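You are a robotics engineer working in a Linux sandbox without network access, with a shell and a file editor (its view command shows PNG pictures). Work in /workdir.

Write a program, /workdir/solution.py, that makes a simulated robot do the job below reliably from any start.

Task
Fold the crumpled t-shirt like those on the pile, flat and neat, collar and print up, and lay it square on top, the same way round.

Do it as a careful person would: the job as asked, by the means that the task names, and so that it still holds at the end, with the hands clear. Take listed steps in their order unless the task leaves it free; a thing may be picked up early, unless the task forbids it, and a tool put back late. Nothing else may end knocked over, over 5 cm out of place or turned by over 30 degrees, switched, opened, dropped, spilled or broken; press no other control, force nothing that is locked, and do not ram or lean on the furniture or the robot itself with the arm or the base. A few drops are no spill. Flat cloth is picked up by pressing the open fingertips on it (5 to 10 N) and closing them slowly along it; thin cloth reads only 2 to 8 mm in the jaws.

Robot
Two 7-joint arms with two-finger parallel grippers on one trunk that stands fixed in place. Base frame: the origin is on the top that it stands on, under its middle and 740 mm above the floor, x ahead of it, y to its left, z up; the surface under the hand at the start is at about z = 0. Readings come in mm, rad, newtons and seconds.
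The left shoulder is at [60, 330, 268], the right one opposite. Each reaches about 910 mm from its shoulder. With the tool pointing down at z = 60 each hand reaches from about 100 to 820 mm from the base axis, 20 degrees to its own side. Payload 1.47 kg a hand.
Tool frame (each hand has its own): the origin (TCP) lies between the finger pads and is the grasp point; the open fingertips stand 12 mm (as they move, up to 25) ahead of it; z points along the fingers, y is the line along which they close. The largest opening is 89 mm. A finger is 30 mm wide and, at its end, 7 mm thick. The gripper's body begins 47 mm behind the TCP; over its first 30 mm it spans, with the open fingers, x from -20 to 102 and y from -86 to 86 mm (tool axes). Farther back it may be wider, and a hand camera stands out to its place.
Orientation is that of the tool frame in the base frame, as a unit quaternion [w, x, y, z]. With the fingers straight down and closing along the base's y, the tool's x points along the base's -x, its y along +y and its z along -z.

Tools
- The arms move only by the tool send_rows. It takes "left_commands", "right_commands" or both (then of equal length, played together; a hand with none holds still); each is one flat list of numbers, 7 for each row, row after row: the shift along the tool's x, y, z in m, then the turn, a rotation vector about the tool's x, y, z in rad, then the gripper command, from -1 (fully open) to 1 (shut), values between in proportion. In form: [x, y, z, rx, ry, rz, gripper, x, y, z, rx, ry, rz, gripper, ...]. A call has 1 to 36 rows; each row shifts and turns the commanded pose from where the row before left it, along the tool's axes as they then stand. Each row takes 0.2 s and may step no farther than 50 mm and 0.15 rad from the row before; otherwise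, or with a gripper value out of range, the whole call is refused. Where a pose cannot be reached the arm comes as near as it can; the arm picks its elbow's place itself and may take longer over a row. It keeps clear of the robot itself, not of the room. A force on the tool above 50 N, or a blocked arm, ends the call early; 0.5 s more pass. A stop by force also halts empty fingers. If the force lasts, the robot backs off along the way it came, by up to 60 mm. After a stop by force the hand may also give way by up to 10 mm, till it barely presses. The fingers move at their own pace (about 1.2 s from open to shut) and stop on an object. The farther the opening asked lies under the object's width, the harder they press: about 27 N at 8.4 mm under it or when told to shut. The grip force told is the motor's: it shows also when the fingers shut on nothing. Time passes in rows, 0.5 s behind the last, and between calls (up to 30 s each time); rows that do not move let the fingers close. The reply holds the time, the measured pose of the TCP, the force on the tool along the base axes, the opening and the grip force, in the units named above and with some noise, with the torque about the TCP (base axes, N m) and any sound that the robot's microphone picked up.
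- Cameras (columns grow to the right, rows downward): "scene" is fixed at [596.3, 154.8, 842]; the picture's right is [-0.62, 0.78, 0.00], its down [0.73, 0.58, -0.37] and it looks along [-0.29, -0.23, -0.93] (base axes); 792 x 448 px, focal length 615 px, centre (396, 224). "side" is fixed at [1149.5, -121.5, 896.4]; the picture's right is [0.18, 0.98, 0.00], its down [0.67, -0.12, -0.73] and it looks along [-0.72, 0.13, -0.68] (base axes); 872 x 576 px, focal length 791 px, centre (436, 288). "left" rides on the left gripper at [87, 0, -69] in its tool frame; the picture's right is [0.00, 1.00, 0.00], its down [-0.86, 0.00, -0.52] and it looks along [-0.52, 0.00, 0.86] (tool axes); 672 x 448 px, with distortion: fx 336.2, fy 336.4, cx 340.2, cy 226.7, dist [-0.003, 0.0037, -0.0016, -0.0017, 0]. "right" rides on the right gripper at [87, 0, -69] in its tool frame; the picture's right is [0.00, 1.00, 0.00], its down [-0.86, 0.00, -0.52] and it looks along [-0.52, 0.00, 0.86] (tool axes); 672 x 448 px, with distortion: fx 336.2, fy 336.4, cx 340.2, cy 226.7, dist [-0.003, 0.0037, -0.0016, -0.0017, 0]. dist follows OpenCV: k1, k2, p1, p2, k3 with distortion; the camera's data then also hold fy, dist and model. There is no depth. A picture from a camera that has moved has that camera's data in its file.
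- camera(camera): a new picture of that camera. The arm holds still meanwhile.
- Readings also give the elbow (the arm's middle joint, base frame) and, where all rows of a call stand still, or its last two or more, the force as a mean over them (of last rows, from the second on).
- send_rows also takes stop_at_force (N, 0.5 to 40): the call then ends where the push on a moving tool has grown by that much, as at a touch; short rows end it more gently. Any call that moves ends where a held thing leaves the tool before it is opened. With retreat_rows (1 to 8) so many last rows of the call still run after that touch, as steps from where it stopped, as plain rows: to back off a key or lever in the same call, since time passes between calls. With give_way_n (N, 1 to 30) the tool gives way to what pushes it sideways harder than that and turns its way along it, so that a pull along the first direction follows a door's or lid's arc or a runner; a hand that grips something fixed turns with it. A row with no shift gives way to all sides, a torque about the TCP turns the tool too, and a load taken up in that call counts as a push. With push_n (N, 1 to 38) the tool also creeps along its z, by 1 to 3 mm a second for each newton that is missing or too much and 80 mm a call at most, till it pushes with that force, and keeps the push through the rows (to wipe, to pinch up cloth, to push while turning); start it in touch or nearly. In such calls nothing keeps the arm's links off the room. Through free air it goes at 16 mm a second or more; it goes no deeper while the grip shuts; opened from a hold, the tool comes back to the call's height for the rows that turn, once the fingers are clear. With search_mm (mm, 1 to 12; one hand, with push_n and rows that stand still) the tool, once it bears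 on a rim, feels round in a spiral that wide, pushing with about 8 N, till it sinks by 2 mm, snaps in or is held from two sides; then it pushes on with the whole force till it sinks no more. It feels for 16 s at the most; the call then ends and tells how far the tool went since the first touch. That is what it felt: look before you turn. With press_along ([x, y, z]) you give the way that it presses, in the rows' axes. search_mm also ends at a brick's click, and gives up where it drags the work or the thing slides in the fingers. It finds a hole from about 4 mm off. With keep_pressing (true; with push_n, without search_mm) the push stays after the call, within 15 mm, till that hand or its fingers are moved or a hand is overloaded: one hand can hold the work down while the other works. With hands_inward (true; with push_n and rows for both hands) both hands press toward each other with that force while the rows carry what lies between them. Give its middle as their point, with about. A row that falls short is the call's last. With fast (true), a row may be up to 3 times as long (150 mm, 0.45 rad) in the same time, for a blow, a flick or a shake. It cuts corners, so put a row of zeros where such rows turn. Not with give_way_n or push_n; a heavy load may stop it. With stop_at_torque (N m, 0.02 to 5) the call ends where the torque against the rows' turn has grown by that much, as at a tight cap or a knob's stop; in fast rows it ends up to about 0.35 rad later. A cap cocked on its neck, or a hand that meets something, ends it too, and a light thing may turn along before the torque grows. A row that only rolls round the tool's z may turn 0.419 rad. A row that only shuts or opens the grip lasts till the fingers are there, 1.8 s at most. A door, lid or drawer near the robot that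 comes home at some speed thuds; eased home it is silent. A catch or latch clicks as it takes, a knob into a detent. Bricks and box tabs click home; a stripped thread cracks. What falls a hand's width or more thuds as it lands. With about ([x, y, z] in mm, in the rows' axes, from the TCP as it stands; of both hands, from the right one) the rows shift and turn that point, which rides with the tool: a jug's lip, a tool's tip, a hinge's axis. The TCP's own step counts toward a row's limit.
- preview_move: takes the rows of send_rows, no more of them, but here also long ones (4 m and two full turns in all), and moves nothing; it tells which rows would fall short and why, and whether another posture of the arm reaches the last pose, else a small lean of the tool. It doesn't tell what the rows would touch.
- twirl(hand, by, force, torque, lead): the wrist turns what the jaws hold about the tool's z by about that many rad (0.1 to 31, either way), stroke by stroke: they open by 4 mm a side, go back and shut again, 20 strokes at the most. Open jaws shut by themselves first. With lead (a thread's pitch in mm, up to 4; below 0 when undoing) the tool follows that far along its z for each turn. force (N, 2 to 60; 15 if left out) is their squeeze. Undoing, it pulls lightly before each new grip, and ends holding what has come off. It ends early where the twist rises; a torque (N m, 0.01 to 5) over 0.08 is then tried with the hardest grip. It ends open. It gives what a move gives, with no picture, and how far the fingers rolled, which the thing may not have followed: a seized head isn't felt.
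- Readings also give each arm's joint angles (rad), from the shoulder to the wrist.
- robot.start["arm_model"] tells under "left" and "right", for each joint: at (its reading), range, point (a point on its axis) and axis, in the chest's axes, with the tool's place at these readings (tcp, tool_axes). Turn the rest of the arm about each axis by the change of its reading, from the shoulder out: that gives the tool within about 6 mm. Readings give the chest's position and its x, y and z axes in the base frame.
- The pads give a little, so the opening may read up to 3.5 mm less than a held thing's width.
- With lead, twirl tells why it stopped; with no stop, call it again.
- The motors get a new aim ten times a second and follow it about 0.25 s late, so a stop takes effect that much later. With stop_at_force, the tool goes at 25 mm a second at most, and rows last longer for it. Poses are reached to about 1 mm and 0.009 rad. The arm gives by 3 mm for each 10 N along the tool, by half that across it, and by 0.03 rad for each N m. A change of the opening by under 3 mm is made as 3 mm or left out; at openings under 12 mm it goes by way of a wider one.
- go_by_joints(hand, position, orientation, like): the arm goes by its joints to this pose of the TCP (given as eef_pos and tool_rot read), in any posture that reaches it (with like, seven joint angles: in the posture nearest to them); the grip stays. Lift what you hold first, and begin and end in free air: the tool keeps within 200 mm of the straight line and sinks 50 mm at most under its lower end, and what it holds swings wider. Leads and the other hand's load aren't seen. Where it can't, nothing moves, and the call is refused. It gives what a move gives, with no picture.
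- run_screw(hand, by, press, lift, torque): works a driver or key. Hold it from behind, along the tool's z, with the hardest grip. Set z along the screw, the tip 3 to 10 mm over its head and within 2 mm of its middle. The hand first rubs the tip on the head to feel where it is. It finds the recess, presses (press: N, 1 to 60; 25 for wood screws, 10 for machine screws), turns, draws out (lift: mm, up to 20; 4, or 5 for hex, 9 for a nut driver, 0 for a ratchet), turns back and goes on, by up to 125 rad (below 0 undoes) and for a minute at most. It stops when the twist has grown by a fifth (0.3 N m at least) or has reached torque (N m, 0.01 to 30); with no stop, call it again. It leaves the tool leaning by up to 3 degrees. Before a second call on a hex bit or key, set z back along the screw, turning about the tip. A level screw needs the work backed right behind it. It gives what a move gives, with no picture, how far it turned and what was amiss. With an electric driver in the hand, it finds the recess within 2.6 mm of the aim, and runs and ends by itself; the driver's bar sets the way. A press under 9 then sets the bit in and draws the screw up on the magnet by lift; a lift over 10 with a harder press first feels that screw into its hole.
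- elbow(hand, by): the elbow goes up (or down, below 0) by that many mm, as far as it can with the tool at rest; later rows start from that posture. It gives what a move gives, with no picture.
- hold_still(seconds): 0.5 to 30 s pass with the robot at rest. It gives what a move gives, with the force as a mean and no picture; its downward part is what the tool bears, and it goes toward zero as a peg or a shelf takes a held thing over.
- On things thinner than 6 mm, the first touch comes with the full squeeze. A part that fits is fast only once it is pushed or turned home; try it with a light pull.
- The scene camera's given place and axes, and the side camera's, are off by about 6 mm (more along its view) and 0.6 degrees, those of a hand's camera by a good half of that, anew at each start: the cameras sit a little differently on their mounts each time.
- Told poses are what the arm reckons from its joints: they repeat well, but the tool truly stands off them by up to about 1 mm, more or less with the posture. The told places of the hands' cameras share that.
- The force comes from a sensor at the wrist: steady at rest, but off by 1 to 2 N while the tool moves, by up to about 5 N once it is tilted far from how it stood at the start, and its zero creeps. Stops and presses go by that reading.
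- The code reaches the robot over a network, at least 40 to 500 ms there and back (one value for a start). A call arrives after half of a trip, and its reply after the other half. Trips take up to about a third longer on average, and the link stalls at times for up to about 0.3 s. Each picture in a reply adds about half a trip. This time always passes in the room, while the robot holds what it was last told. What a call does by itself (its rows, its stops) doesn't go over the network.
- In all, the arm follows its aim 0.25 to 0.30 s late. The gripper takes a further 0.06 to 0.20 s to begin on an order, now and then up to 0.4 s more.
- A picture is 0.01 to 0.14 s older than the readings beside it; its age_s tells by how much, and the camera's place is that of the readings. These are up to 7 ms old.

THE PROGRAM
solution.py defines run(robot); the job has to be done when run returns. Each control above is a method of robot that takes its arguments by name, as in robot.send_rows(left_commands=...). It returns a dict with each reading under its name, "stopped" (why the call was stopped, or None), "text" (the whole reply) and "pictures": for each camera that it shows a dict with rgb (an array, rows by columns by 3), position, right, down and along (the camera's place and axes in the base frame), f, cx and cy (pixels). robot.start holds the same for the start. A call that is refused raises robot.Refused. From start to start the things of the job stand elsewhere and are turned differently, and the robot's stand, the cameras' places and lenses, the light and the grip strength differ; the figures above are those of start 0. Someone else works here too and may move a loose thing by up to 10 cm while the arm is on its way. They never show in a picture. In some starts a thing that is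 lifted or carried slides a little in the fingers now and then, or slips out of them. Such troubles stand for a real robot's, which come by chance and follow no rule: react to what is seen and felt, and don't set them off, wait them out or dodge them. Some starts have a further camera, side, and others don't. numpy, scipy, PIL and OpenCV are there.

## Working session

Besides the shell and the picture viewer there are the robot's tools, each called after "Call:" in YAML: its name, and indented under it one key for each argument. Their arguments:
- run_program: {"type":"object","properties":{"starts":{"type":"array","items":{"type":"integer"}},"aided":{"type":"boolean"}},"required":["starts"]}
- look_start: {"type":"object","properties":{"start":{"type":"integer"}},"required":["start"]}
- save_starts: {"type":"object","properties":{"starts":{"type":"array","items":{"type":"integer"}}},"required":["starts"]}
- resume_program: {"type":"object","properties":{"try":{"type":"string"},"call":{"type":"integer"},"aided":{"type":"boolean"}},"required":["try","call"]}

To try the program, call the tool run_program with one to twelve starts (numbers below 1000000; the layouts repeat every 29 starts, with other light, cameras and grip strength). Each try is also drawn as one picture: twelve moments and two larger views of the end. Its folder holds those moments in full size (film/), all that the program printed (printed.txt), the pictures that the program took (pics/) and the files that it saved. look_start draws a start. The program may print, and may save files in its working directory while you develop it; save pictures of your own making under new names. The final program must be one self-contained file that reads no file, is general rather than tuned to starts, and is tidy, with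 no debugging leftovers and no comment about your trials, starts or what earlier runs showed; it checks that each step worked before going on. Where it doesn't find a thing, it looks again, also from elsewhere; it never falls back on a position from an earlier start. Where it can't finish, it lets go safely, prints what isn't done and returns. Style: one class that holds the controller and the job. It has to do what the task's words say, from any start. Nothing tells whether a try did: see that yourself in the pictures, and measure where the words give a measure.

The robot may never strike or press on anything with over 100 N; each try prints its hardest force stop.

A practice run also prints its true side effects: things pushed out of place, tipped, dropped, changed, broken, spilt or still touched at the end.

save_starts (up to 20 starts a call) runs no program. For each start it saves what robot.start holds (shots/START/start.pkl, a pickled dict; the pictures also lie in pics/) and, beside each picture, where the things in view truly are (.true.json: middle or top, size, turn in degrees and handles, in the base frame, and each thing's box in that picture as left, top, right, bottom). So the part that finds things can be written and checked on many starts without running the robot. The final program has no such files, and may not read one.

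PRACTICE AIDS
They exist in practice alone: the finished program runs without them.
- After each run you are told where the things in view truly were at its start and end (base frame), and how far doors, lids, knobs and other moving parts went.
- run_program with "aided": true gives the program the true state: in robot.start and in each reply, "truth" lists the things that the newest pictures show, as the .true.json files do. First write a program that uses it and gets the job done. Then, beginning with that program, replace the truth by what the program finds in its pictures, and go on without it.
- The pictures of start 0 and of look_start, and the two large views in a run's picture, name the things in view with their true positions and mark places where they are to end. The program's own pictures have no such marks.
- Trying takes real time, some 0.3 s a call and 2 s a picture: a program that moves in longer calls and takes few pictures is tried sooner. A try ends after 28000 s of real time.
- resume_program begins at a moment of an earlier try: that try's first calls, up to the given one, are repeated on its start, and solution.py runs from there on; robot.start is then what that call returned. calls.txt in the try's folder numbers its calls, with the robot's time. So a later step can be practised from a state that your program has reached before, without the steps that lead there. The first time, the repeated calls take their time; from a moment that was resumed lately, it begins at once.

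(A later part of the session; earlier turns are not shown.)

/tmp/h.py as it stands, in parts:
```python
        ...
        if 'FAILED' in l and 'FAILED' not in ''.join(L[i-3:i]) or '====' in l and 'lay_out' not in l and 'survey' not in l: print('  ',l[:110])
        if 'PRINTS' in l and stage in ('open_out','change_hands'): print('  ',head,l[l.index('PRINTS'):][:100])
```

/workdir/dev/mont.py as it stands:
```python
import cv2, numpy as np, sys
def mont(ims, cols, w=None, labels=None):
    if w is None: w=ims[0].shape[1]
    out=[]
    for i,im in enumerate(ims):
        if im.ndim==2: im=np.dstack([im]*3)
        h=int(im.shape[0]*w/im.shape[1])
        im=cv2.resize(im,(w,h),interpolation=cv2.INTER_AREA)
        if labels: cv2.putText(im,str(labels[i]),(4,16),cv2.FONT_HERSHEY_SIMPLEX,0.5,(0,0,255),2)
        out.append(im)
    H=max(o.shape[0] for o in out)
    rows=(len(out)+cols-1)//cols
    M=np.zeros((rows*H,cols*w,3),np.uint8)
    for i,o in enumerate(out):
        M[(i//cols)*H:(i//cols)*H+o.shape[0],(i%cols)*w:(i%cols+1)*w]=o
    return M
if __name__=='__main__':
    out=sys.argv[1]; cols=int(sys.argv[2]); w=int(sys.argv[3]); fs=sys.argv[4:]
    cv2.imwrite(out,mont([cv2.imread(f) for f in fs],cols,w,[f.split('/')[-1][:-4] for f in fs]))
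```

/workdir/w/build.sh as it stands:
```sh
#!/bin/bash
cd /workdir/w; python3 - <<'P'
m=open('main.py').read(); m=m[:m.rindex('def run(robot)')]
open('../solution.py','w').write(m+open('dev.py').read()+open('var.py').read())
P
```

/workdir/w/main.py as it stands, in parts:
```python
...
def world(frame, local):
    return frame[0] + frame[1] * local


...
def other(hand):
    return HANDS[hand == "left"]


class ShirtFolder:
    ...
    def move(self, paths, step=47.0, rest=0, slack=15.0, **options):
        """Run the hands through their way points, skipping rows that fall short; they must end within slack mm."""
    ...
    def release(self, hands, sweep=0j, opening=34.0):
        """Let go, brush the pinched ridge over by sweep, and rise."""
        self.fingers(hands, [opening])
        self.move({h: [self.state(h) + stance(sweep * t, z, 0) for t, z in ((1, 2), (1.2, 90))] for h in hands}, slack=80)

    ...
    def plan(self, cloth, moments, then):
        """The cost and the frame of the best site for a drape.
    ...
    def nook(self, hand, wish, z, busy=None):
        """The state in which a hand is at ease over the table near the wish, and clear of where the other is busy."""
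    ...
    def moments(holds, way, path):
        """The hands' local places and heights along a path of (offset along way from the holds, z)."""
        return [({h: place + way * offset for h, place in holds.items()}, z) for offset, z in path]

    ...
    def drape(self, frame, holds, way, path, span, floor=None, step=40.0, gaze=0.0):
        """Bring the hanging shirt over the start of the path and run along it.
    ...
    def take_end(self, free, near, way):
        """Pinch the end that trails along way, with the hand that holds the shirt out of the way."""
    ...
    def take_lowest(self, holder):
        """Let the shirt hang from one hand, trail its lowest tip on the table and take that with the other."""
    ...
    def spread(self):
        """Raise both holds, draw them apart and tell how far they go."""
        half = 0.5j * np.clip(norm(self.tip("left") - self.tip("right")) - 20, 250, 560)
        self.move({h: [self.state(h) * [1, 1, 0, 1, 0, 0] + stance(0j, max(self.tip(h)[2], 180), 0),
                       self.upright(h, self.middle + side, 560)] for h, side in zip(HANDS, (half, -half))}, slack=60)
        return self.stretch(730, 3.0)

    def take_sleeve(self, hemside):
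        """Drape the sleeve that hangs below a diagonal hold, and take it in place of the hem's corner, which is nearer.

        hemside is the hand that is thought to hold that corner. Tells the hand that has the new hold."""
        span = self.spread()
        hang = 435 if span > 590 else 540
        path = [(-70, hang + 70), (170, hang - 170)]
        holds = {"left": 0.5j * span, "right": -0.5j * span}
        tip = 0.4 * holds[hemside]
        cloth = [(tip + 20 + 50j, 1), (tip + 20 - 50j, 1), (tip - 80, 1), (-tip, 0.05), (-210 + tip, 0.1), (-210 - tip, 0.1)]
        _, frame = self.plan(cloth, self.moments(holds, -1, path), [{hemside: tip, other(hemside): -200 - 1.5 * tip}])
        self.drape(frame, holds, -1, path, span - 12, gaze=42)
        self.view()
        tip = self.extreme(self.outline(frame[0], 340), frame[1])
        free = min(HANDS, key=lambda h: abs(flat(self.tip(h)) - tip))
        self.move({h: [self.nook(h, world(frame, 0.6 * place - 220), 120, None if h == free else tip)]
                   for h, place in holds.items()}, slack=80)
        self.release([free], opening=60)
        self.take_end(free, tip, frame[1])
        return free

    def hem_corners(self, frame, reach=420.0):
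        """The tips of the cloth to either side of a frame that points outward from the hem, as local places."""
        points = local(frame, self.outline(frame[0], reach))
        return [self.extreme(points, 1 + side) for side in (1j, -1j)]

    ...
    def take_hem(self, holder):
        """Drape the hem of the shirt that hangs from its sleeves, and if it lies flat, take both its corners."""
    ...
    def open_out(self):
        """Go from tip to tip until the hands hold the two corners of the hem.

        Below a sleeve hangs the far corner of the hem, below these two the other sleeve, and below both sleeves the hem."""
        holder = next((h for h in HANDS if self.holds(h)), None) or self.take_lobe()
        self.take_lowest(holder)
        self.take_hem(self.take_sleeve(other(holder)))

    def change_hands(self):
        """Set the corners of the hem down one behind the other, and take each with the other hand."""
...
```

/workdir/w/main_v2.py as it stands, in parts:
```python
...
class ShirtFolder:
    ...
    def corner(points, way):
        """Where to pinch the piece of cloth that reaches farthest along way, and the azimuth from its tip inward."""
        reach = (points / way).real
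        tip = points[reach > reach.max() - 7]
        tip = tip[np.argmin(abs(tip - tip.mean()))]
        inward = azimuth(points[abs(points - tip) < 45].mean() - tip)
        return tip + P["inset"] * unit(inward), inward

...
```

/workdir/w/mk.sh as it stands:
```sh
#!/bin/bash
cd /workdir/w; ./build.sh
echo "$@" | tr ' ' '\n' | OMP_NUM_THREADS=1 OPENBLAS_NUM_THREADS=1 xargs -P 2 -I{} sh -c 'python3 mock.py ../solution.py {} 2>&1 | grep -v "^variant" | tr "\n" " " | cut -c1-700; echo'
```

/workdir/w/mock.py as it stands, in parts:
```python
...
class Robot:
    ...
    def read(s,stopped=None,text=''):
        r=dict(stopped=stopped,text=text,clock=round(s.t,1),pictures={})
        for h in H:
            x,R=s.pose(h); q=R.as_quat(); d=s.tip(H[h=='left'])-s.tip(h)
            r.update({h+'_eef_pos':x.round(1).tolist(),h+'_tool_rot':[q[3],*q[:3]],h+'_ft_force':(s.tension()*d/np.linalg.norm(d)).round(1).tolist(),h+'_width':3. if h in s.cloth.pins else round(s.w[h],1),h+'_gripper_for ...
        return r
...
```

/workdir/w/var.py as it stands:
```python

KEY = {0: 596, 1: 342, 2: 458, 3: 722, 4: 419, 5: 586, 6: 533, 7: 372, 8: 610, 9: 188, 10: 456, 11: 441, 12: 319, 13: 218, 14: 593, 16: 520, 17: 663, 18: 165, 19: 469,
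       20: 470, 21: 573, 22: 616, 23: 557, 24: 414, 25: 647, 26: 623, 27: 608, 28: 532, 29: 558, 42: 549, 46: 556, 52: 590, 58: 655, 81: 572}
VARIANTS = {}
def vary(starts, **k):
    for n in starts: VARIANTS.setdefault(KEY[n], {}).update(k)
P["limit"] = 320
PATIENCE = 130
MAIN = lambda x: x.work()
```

View /tmp/a.png

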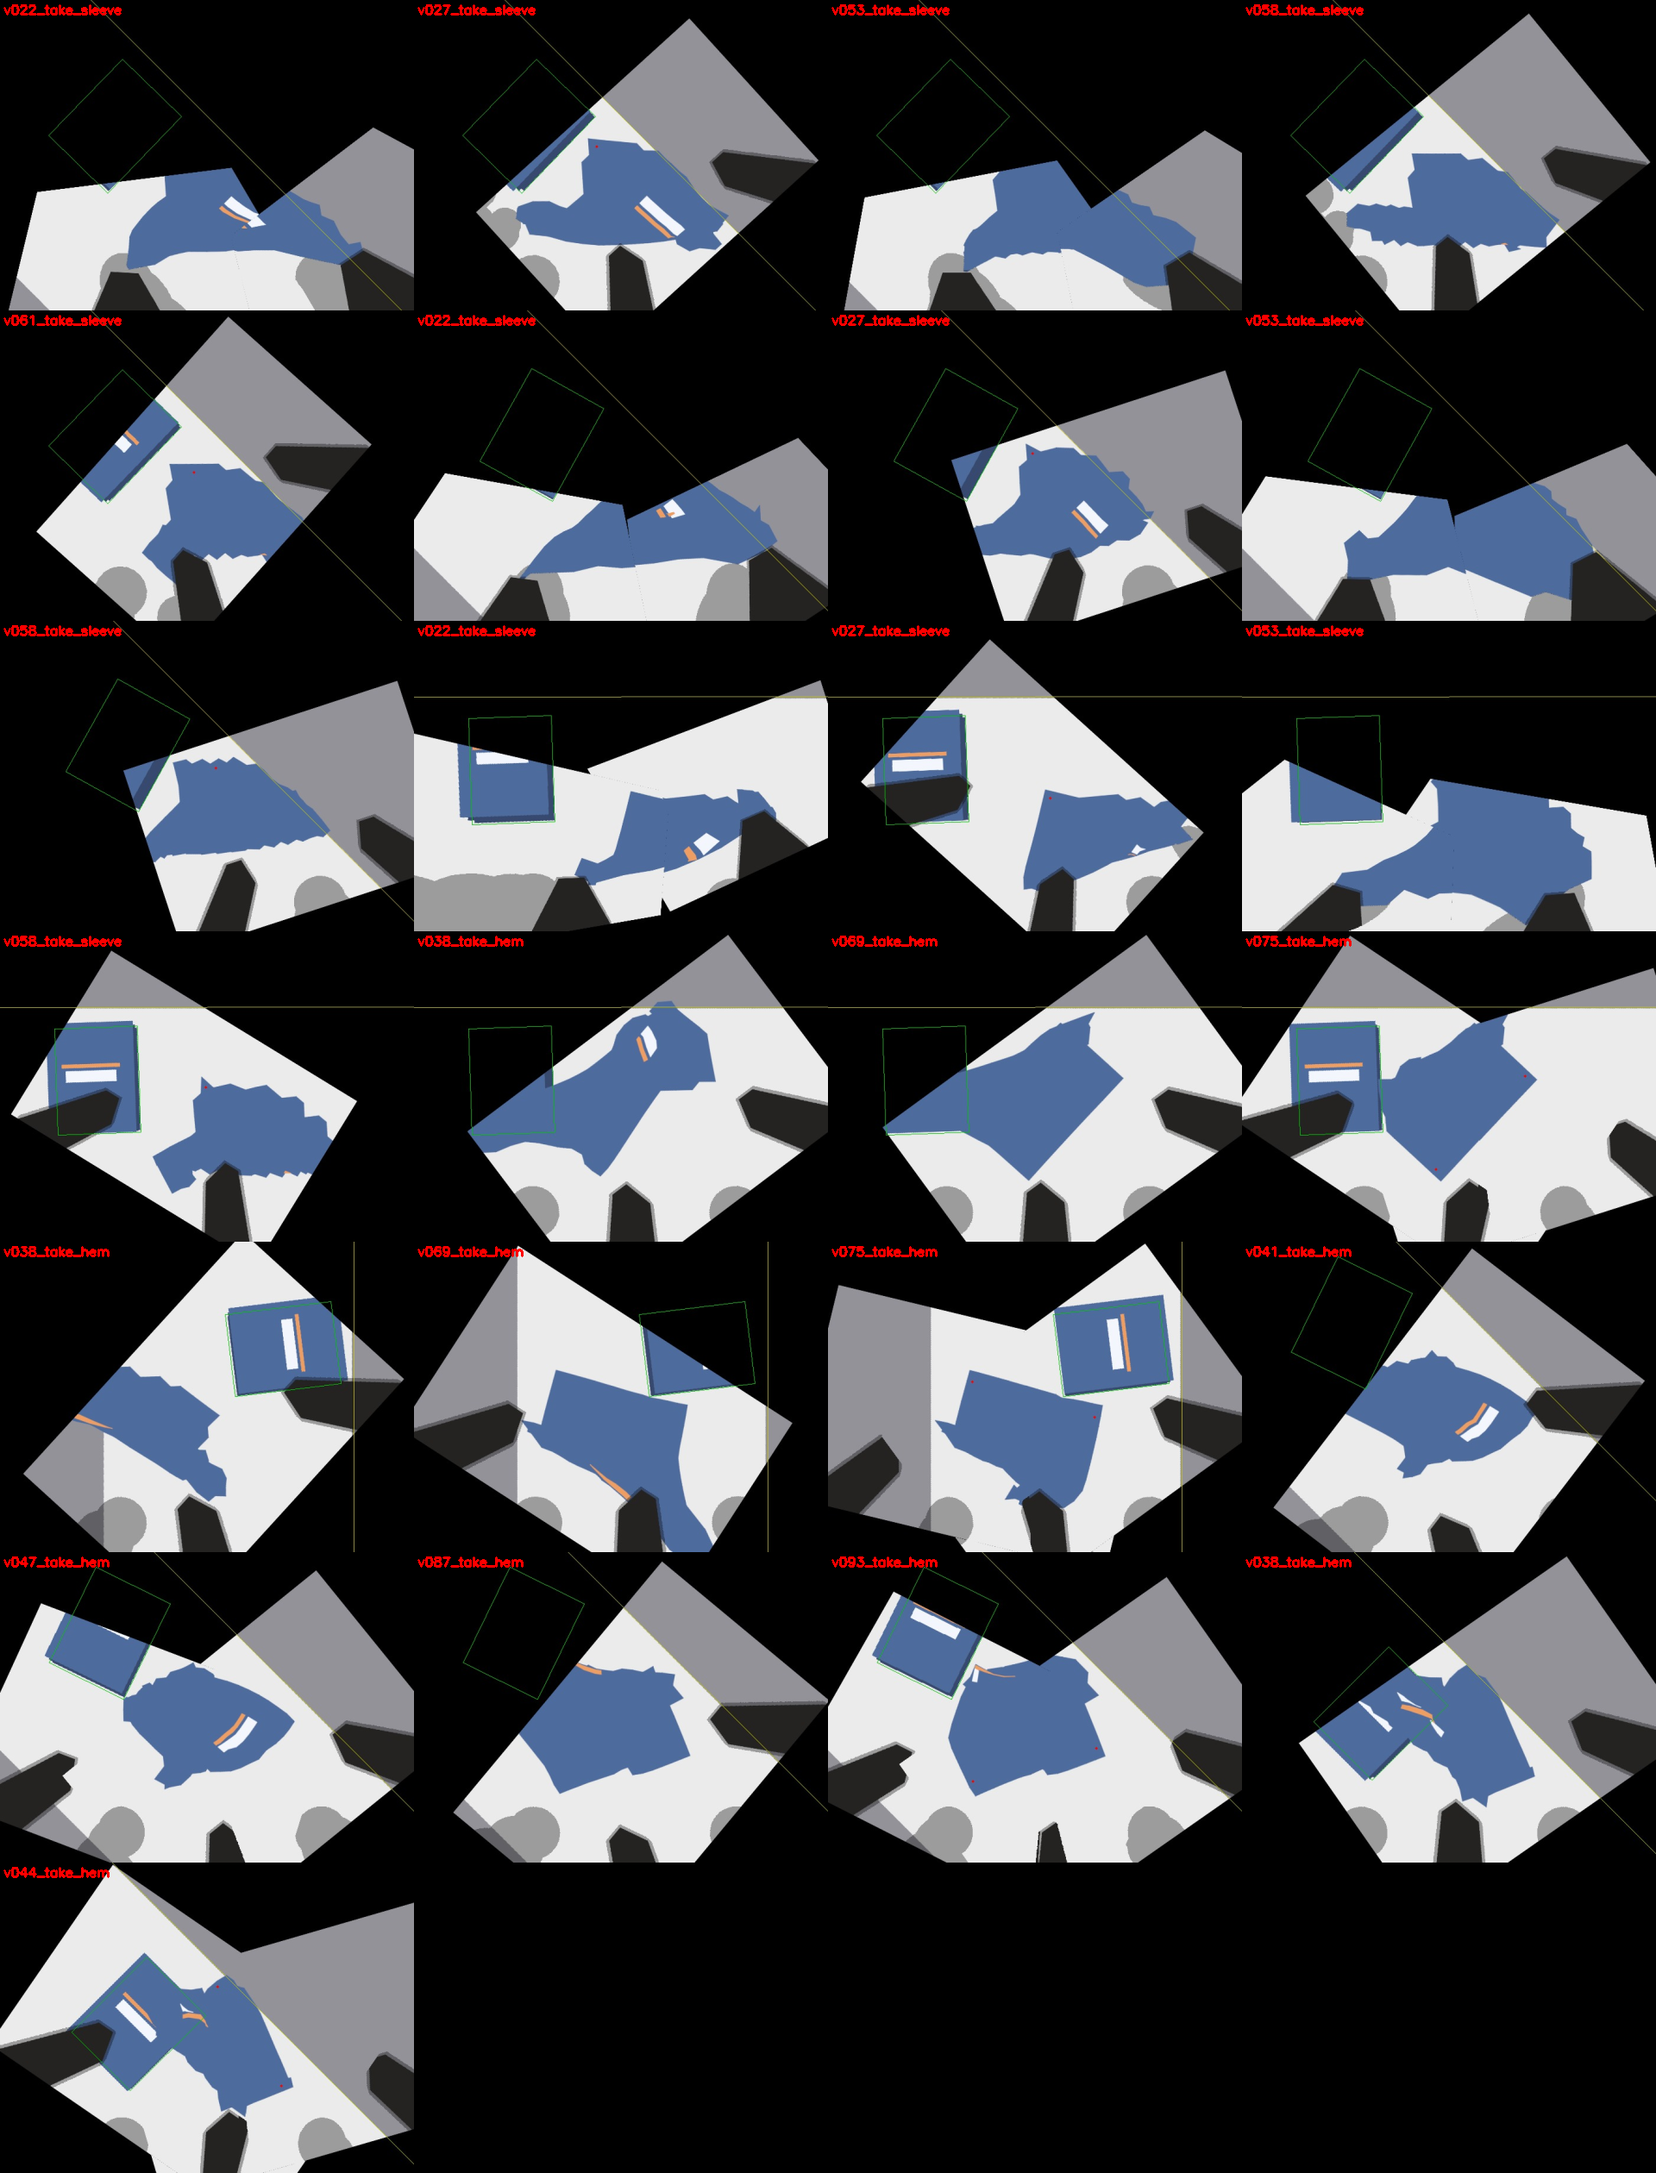

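```bash
cd /workdir/w; python3 - <<'E'
s=open('main.py').read()
a=s.index('    def take_sleeve(self, hemside):'); b=s.index('    def hem_corners(')
s=s[:a]+'''    def take_sleeve(self, free):
        """Drape the sleeve that hangs below a diagonal hold, and take it with the hand that had the hem's corner."""
        span = self.spread()
        hang = 435 if span > 590 else 540
        path = [(-70, hang + 70), (170, hang - 170)]
        sites = []
        for side in (0.5j, -0.5j):
            holds = {"left": side * span, "right": -side * span}
            tip = 0.4 * holds[free]
            cloth = [(tip + 20 + 50j, 1), (tip + 20 - 50j, 1), (tip - 80, 1), (-tip, 0.05), (-210 + tip, 0.1), (-210 - tip, 0.1)]
            sites.append((*self.plan(cloth, self.moments(holds, -1, path), [{free: tip, other(free): -200 - 1.5 * tip}]), holds, tip))
        _, frame, holds, tip = min(sites, key=lambda site: site[0])
        self.drape(frame, holds, -1, path, span - 12)
        tip = world(frame, tip)
        self.move({h: [self.nook(h, world(frame, 0.6 * place - 220), 120, None if h == free else tip)]
                   for h, place in holds.items()}, slack=80)
        self.release([free], opening=60)
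        self.take_end(free, tip, frame[1])

'''+s[b:]
s=s.replace('''        self.take_lowest(holder)
        self.take_hem(self.take_sleeve(other(holder)))
''','''        self.take_lowest(holder)
        self.take_sleeve(other(holder))
        self.take_hem(other(holder))
''')
open('main.py','w').write(s)
E
sed -i "s/stage in ('open_out','change_hands')/stage in ('lay_out','change_hands')/" /tmp/h.py
./mk.sh 7 10 1 20 19 3; for n in 7 10 1 20 19 3; do echo == $n; grep -E "GAP|PLAN|=====|FAILED|HELD|reach" mock/$n/log.txt | cut -c1-110 | sed 's/ w=[0-9]*//' | head -32 | tr '\n' ';' ; echo; done
```

```text
Starting over: the hem doesn't lie flat Starting over: the hem doesn't lie flat clock 159.2 stage recover None == 7 t=159 u -589..-107 v -283..195 short [] 

Starting over: the hem doesn't lie flat Starting over: the print is not in sight clock 227.8 stage recover None == 10 t=228 u -545..-176 v -207..111 short [] 

Starting over: the hem doesn't lie flat Starting over: the hem doesn't lie flat clock 146.3 stage recover None == 20 t=146 u -393..233 v -94..308 short [] 

Starting over: the hem doesn't lie flat Starting over: the arms would meet clock 238.7 stage recover [-138.2, 218.0, [89.5, 125.1], [195.0, 189.0]] == 1 t=239 u -480..-164 v 30..250 short [] 

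Starting over: the hem doesn't lie flat Starting over: the hem doesn't lie flat clock 136.3 stage recover None == 3 t=136 u -791..-312 v -222..351 short [] 

Starting over: the print is not in sight clock 172.3 stage recover None == 19 t=173 u -499..-126 v 5..265 short [] 

== 7
[0] t=0 ===== survey;[4] t=6 ===== take_lobe;[10] t=15    HELD {'right': [[322, 541]]};[10] t=15 ===== take_lowest;[10] t=15    PLAN [2.3, [(366, 168), '-106.0deg']];[16] t=32    HELD {'right': [[322, 541]], 'left': [[-238, 0]]};[16] t=32 ===== take_sleeve;[18] t=41    PLAN [4.9, [(414, 48), '2.0deg']];[18] t=41    PLAN [20.5, [(264, 150), '174.0deg']];[27] t=56    HELD {'right': [[322, 541]], 'left': [[-322, 505]]};[27] t=56 ===== take_hem;[29] t=65    PLAN [16.6, [(336, 180), '4.0deg']];[29] t=65    PLAN [3.7, [(246, 96), '178.0deg']];[42] t=81 FAILED the hem doesn't lie flat;[42] t=81 ===== recover;[48] t=87 ===== take_lobe;[54] t=96    HELD {'right': [[204, 0]]};[54] t=96 ===== take_lowest;[54] t=96    PLAN [2.2, [(366, 168), '-106.0deg']];[60] t=113    HELD {'right': [[204, 0]], 'left': [[-34, 685]]};[60] t=113 ===== take_sleeve;[62] t=121    PLAN [4.9, [(414, 48), '2.0deg']];[62] t=121    PLAN [20.5, [(264, 150), '174.0deg']];[74] t=139    HELD {'right': [[204, 0]], 'left': [[-238, 0]]};[74] t=139 ===== take_hem;[76] t=145    PLAN [14.4, [(360, 42), '-12.0deg']];[76] t=145    PLAN [4.4, [(252, 84), '176.0deg']];[83] t=155 FAILED the hem doesn't lie flat;[83] t=155 ===== recover;
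== 10
[0] t=0 ===== survey;[4] t=6 ===== take_lobe;[10] t=15    HELD {'right': [[322, 541], [280, 541]]};[10] t=15 ===== take_lowest;[10] t=15    PLAN [1.1, [(240, 132), '-84.0deg']];[16] t=32    HELD {'right': [[322, 541], [280, 541]], 'left': [[-238, 0], [-204, 0]]};[16] t=32 ===== take_sleeve;[18] t=41    PLAN [6.5, [(450, -12), '4.0deg']];[18] t=41    PLAN [16.6, [(258, 78), '-178.0deg']];[27] t=56    HELD {'right': [[322, 541], [280, 541]], 'left': [[-322, 541]]};[27] t=56 ===== take_hem;[29] t=65    PLAN [7.7, [(354, 144), '2.0deg']];[29] t=65    PLAN [8.6, [(270, 6), '180.0deg']];[36] t=75 FAILED the hem doesn't lie flat;[36] t=75 ===== recover;[39] t=79 ===== take_lowest;[39] t=79    PLAN [0.9, [(246, -84), '82.0deg']];[45] t=96    HELD {'left': [[-322, 541]], 'right': [[238, 36]]};[45] t=96 ===== take_sleeve;[47] t=103    PLAN [7.3, [(450, 84), '-8.0deg']];[47] t=103    PLAN [2.1, [(276, 36), '-178.0deg']];[56] t=117    HELD {'left': [[-322, 541]], 'right': [[322, 541], [322, 505]]};[56] t=117 ===== take_hem;[58] t=127    PLAN [7.7, [(348, 138), '0.0deg']];[58] t=127    PLAN [8.6, [(270, 6), '180.0deg']];[73] t=149    HELD {'left': [[-204, 0]], 'right': [[238, 0]]};[73] t=149 ===== lay_out;[73] t=149    PLAN [73.1, [(462, 126), '-14.0deg']];[82] t=168 ===== halve;[85] t=170    PLAN [11.1, [(306, 36), '-28.0deg']];[87] t=176    HELD {'left': [[-238, 324]], 'right': [[238, 288], [204, 288]]};[93] t=188 ===== tuck;
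== 1
[0] t=0 ===== survey;[4] t=6 ===== take_lobe;[10] t=15    HELD {'right': [[0, 36]]};[10] t=15 ===== take_lowest;[10] t=15    PLAN [9.1, [(420, 168), '-134.0deg']];[16] t=32    HELD {'right': [[0, 36]], 'left': [[34, 685]]};[16] t=32 ===== take_sleeve;[18] t=39    PLAN [23.0, [(438, 42), '-30.0deg']];[18] t=39    PLAN [53.3, [(258, 162), '174.0deg']];[27] t=56    HELD {'right': [[0, 36]], 'left': [[-322, 505]]};[27] t=56 ===== take_hem;[29] t=63    PLAN [38.2, [(480, 48), '-46.0deg']];[29] t=63    PLAN [15.8, [(240, 102), '178.0deg']];[36] t=73 FAILED the hem doesn't lie flat;[36] t=73 ===== recover;[39] t=77 ===== take_lowest;[39] t=77    PLAN [2.1, [(234, -6), '84.0deg']];[45] t=93    HELD {'left': [[-322, 505]], 'right': [[170, 36]]};[45] t=93 ===== take_sleeve;[47] t=100    PLAN [11.5, [(450, 102), '-30.0deg']];[47] t=100    PLAN [10.6, [(228, 126), '180.0deg']];[59] t=118    HELD {'left': [[-322, 505]], 'right': [[322, 505]]};[59] t=118 ===== take_hem;[61] t=125    PLAN [41.9, [(312, 150), '0.0deg']];[61] t=125    PLAN [15.7, [(240, 102), '178.0deg']];[77] t=149    HELD {'left': [[-238, 36], [-204, 36]], 'right': [[238, 36], [204, 36]]};[77] t=149 ===== lay_out;[77] t=149    PLAN [239.5, [(420, 174), '-6.0deg']];[86] t=167 ===== halve;[89] t=170    PLAN [52.4, [(306, 144), '-20.0deg']];[91] t=176    HELD {'left': [[-238, 324]], 'right': [[204, 324]]};[97] t=187 ===== tuck;
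== 20
[0] t=0 ===== survey;[4] t=6 ===== take_lobe;[10] t=15    HELD {'right': [[-280, 505]]};[10] t=15 ===== take_lowest;[10] t=15    PLAN [20.0, [(198, 126), '-80.0deg']];[16] t=33    HELD {'right': [[-280, 505]], 'left': [[238, 0]]};[16] t=33 ===== take_sleeve;[18] t=41    PLAN [23.2, [(558, 300), '-2.0deg']];[18] t=41    PLAN [56.8, [(420, 384), '168.0deg']];[27] t=57    HELD {'right': [[-280, 505]], 'left': [[204, 36], [170, 36]]};[27] t=57 ===== take_hem;[29] t=65    PLAN [39.7, [(600, 342), '2.0deg']];[29] t=65    PLAN [46.2, [(258, 180), '-174.0deg']];[36] t=76 FAILED the hem doesn't lie flat;[36] t=76 ===== recover;[39] t=81 ===== take_lowest;[39] t=81    PLAN [9.2, [(204, -126), '80.0deg']];[45] t=98    HELD {'left': [[204, 36], [170, 36]], 'right': [[-204, 613]]};[45] t=98 ===== take_sleeve;[47] t=106    PLAN [35.2, [(396, 162), '-16.0deg']];[47] t=106    PLAN [20.6, [(294, 234), '178.0deg']];[56] t=121    HELD {'left': [[204, 36], [170, 36]], 'right': [[238, 577]]};[56] t=121 ===== take_hem;[58] t=130    PLAN [41.1, [(546, 108), '-34.0deg']];[58] t=130    PLAN [43.9, [(264, 180), '-172.0deg']];[65] t=143 FAILED the hem doesn't lie flat;[65] t=143 ===== recover;
== 19
[0] t=0 ===== survey;[4] t=6 ===== take_lobe;[10] t=16    HELD {'right': [[238, 433]]};[10] t=16 ===== take_lowest;[10] t=16    PLAN [3.6, [(210, 120), '-80.0deg']];[16] t=33    HELD {'right': [[238, 433]], 'left': [[-204, 72]]};[16] t=33 ===== take_sleeve;[18] t=39    PLAN [7.6, [(396, -54), '22.0deg']];[18] t=39    PLAN [45.6, [(264, 30), '178.0deg']];[27] t=55    HELD {'right': [[238, 433]], 'left': [[-280, 541]]};[27] t=55 ===== take_hem;[29] t=64    PLAN [24.6, [(456, -102), '-46.0deg']];[29] t=64    PLAN [32.4, [(312, 180), '-162.0deg']];[45] t=90    HELD {'left': [[-238, 108], [-204, 108]],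 'right': [[238, 36], [204, 36]]};[45] t=90 ===== lay_out;[45] t=90    PLAN [126.0, [(420, 54), '24.0deg']];[54] t=109 ===== halve;[57] t=112    PLAN [60.5, [(294, 24), '-26.0deg']];[60] t=121    HELD {'left': [[-238, 324], [-204, 324]], 'right': [[204, 288]]};[66] t=134 ===== tuck;[69] t=137    PLAN [74.2, [(336, -30), '-136.0deg']];[69] t=137    PLAN [52.3, [(336, -36), '144.0deg']];[69] t=137    PLAN [66.9, [(330, -30), '-136.0deg']];[69] t=137    PLAN [61.9, [(342, -36), '146.0deg']];[71] t=144    HELD {'left': [[136, 324], [136, 252], [102, 252]], 'right': [[102, 0], [170, 649]]};[77] t=161 ===== stack;[83] t=166 FAILED the print is not in sight;[83] t=166 ===== recover;
== 3
[0] t=0 ===== survey;[4] t=6 ===== take_lobe;[10] t=15    HELD {'right': [[322, 541]]};[10] t=15 ===== take_lowest;[10] t=15    PLAN [0.4, [(420, 192), '-132.0deg']];[16] t=32    HELD {'right': [[322, 541]], 'left': [[-322, 505]]};[16] t=32 ===== take_sleeve;[18] t=38    PLAN [0.3, [(414, 48), '0.0deg']];[18] t=38    PLAN [0.3, [(318, 24), '-180.0deg']];[27] t=53    HELD {'right': [[322, 541]], 'left': [[-34, 72], [0, 72]]};[27] t=53 ===== take_hem;[29] t=62    PLAN [0.3, [(408, 48), '-2.0deg']];[29] t=62    PLAN [0.3, [(330, 30), '172.0deg']];[36] t=72 FAILED the hem doesn't lie flat;[36] t=72 ===== recover;[39] t=76 ===== take_lowest;[39] t=76    PLAN [0.0, [(462, -30), '112.0deg']];[45] t=91    HELD {'left': [[-34, 72], [0, 72]], 'right': [[170, 649], [170, 613]]};[45] t=91 ===== take_sleeve;[47] t=100    PLAN [0.4, [(426, 54), '-26.0deg']];[47] t=100    PLAN [0.2, [(354, 18), '-166.0deg']];[56] t=114    HELD {'left': [[-34, 72], [0, 72]], 'right': [[-322, 505]]};[56] t=114 ===== take_hem;[58] t=122    PLAN [0.3, [(384, 42), '-14.0deg']];[58] t=122    PLAN [0.3, [(330, 30), '172.0deg']];[65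] t=132 FAILED the hem doesn't lie flat;[65] t=132 ===== recover;
```

```bash
cd /workdir/w; sed -n '/===== stack/,/===== recover/p' mock/1/log.txt | cut -c1-260; grep -E "HEM_CORN|BORDER|FAILED" mock/7/log.txt mock/10/log.txt| head -20; cd ..; python3 dev/mont.py /tmp/a.png 4 480 w/mock/{7,10,20}/v*take_hem.jpg  w/mock/{20,3}/v*take_sleeve.jpg
```

```text
[109] t=216 w=34 ===== stack
[110] t=221 w=35      send  |l [305, 244, 435, -19, 21, -8] w=89.0 F=[-0.0, -0.0, 0.0] q=[0.3, -1.0, 0.0, 2.2, 0.0, 1.5, -0.0] |r [252, -134, 435, 46, 22, 22] w=89.0 F=[0.0, 0.0, -0.0] q=[0.9, -1.1, -0.0, 2.3, -0.1, 1.3, 0.1]
[112] t=221 w=35    PRINTS [[(507, 377), '124.9deg']]
[112] t=221 w=35    FIND_PILE True
[112] t=221 w=35    PRINTS [[(335, 107), '-136.2deg']]
[112] t=221 w=35    BORDER [138.2, '3.1deg', 3.4]
[112] t=221 w=35    SQUARED [[(335, 107), '-133.2deg'], -138.2]
[112] t=221 w=35    BORDER [89.5, '-0.9deg', 9.1]
[112] t=221 w=35    BORDER [125.1, '0.1deg', 2.7]
[113] t=223 w=35      send  |l [385, 391, 435, 11, 30, 6] w=89.0 F=[-0.0, -0.0, 0.0] q=[-0.1, -0.9, -0.1, 2.3, -0.1, 1.2, 0.1] |r [252, -134, 435, 46, 22, 22] w=89.0 F=[0.0, 0.0, -0.0] q=[0.9, -1.1, -0.0, 2.3, -0.1, 1.3, 0.1]
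[114] t=223 w=36    PRINTS [[(507, 377), '125.0deg']]
[114] t=223 w=36    FIND_PILE True
[114] t=223 w=36 PINCH {'l': (193, 17), 'r': (280, -64)} [-43.2, {'l': (462, 544), 'r': (365, 476)}] {'opening': 64, 'force': 8, 'thickness': 22}
[115] t=226 w=36      send  |l [193, 17, 32, -3, 0, 0] w=64.0 F=[0.0, -0.0, 0.0] q=[0.9, -0.1, 0.3, 2.7, 0.0, 0.5, 1.1] |r [280, -64, 43, 137, -33, 31] w=64.0 F=[-0.0, 0.0, -0.0] q=[1.0, 0.2, -0.6, 2.5, 0.9, 1.1, -2.7]
[116] t=229 w=36      send  |l [194, 17, 3, -3, 0, 0] w=3.0 F=[0.0, -0.0, 0.0] q=[1.1, 0.0, 0.0, 2.7, -0.0, 0.4, 1.1] |r [280, -64, 43, 137, -33, 31] w=64.0 F=[-0.0, 0.0, -0.0] q=[1.0, 0.2, -0.6, 2.5, 0.9, 1.1, -2.7]
[117] t=232 w=36      send  |l [194, 17, 3, -3, 0, 0] w=3.0 F=[0.0, -0.0, 0.0] q=[1.1, 0.0, 0.0, 2.7, -0.0, 0.4, 1.1] |r [280, -64, 3, 137, -33, 31] w=3.0 F=[-0.0, 0.0, -0.0] q=[0.7, 0.3, -0.2, 2.5, 1.0, 1.0, -2.7]
[117] t=232 w=36    HELD {'left': [[34, 36], [136, 36], [136, 613], [0, 613], [136, 0]], 'right': [[-204, 0], [-102, 613], [-170, 649], [238, 613], [-68, 36]]}
[117] t=232 w=36 GAP -40
[117] t=232 w=36 FAILED the arms would meet
[117] t=232 w=36 ===== recover
mock/7/log.txt:[36] t=75 w=14    HEM_CORNERS [(21, 169), (82, -297)]
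mock/7/log.txt:[36] t=75 w=14    BORDER [99.7, '1.8deg', 15.9]
mock/7/log.txt:[42] t=81 w=15    HEM_CORNERS [(15, 166), (82, -297)]
mock/7/log.txt:[42] t=81 w=15    BORDER [103.1, '0.5deg', 17.0]
mock/7/log.txt:[42] t=81 w=15 FAILED the hem doesn't lie flat
mock/7/log.txt:[83] t=155 w=25    HEM_CORNERS [(17, 188), (46, -313)]
mock/7/log.txt:[83] t=155 w=25    BORDER [79.0, '3.7deg', 30.7]
mock/7/log.txt:[83] t=155 w=25 FAILED the hem doesn't lie flat
mock/10/log.txt:[36] t=75 w=12    HEM_CORNERS [(23, 239), (1, -243)]
mock/10/log.txt:[36] t=75 w=12    BORDER [115.9, '4.8deg', 33.3]
mock/10/log.txt:[36] t=75 w=12 FAILED the hem doesn't lie flat
mock/10/log.txt:[65] t=137 w=21    HEM_CORNERS [(18, 204), (120, -249)]
mock/10/log.txt:[65] t=137 w=21    BORDER [69.4, '-4.0deg', 10.6]
mock/10/log.txt:[71] t=142 w=22    HEM_CORNERS [(12, 195), (126, -246)]
mock/10/log.txt:[71] t=142 w=22    BORDER [70.1, '-4.0deg', 12.9]
mock/10/log.txt:[96] t=192 w=29    BORDER [145.6, '-6.4deg', 12.8]
mock/10/log.txt:[110] t=222 w=34 FAILED the print is not in sight
```

View /tmp/a.png

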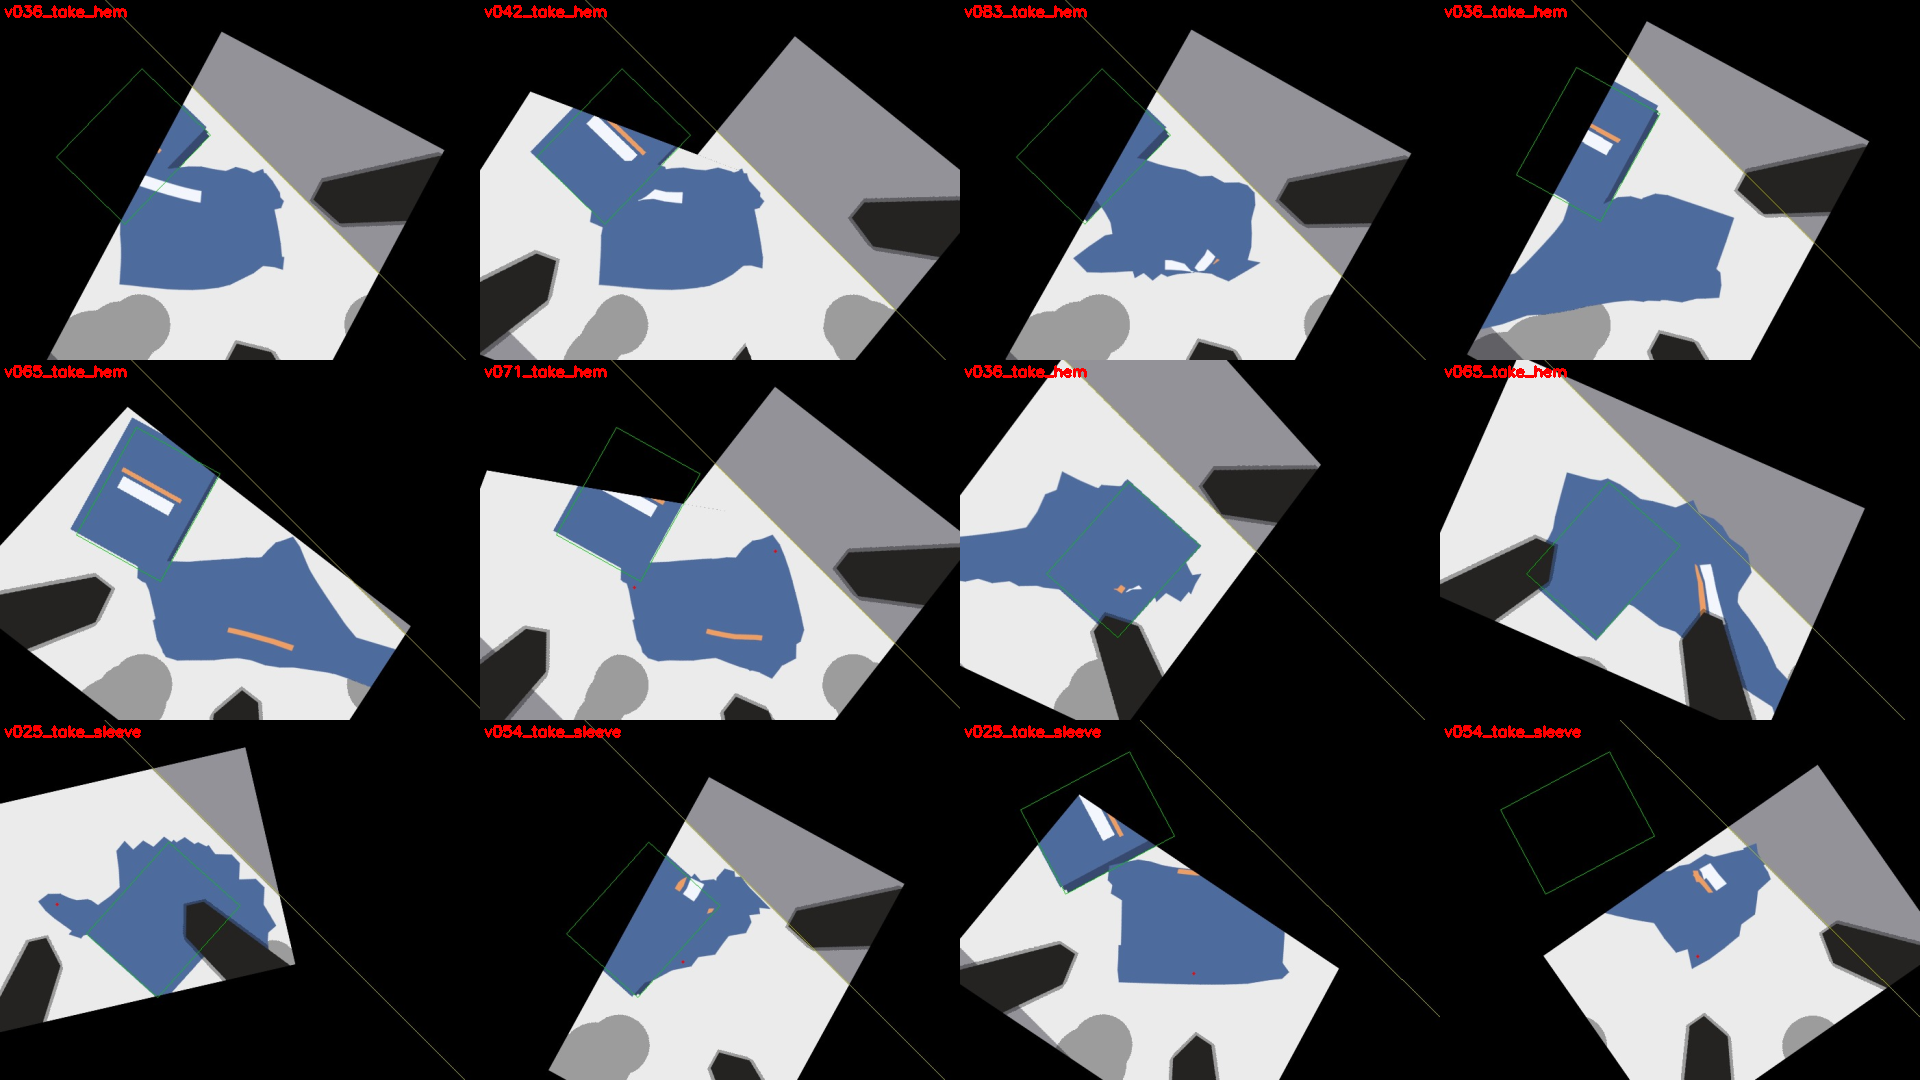

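```bash
cd /workdir/w; cat >> var.py <<'E'

vary([3, 6, 1], stack_w=50, stack_end=22)
vary([4, 8, 17], stack_in=35, stack_drag=5, stack_sweep=0)
vary([12, 14], stack_w=76, stack_in=55, stack_end=32)
E
./build.sh
```

```text
(no output)
```

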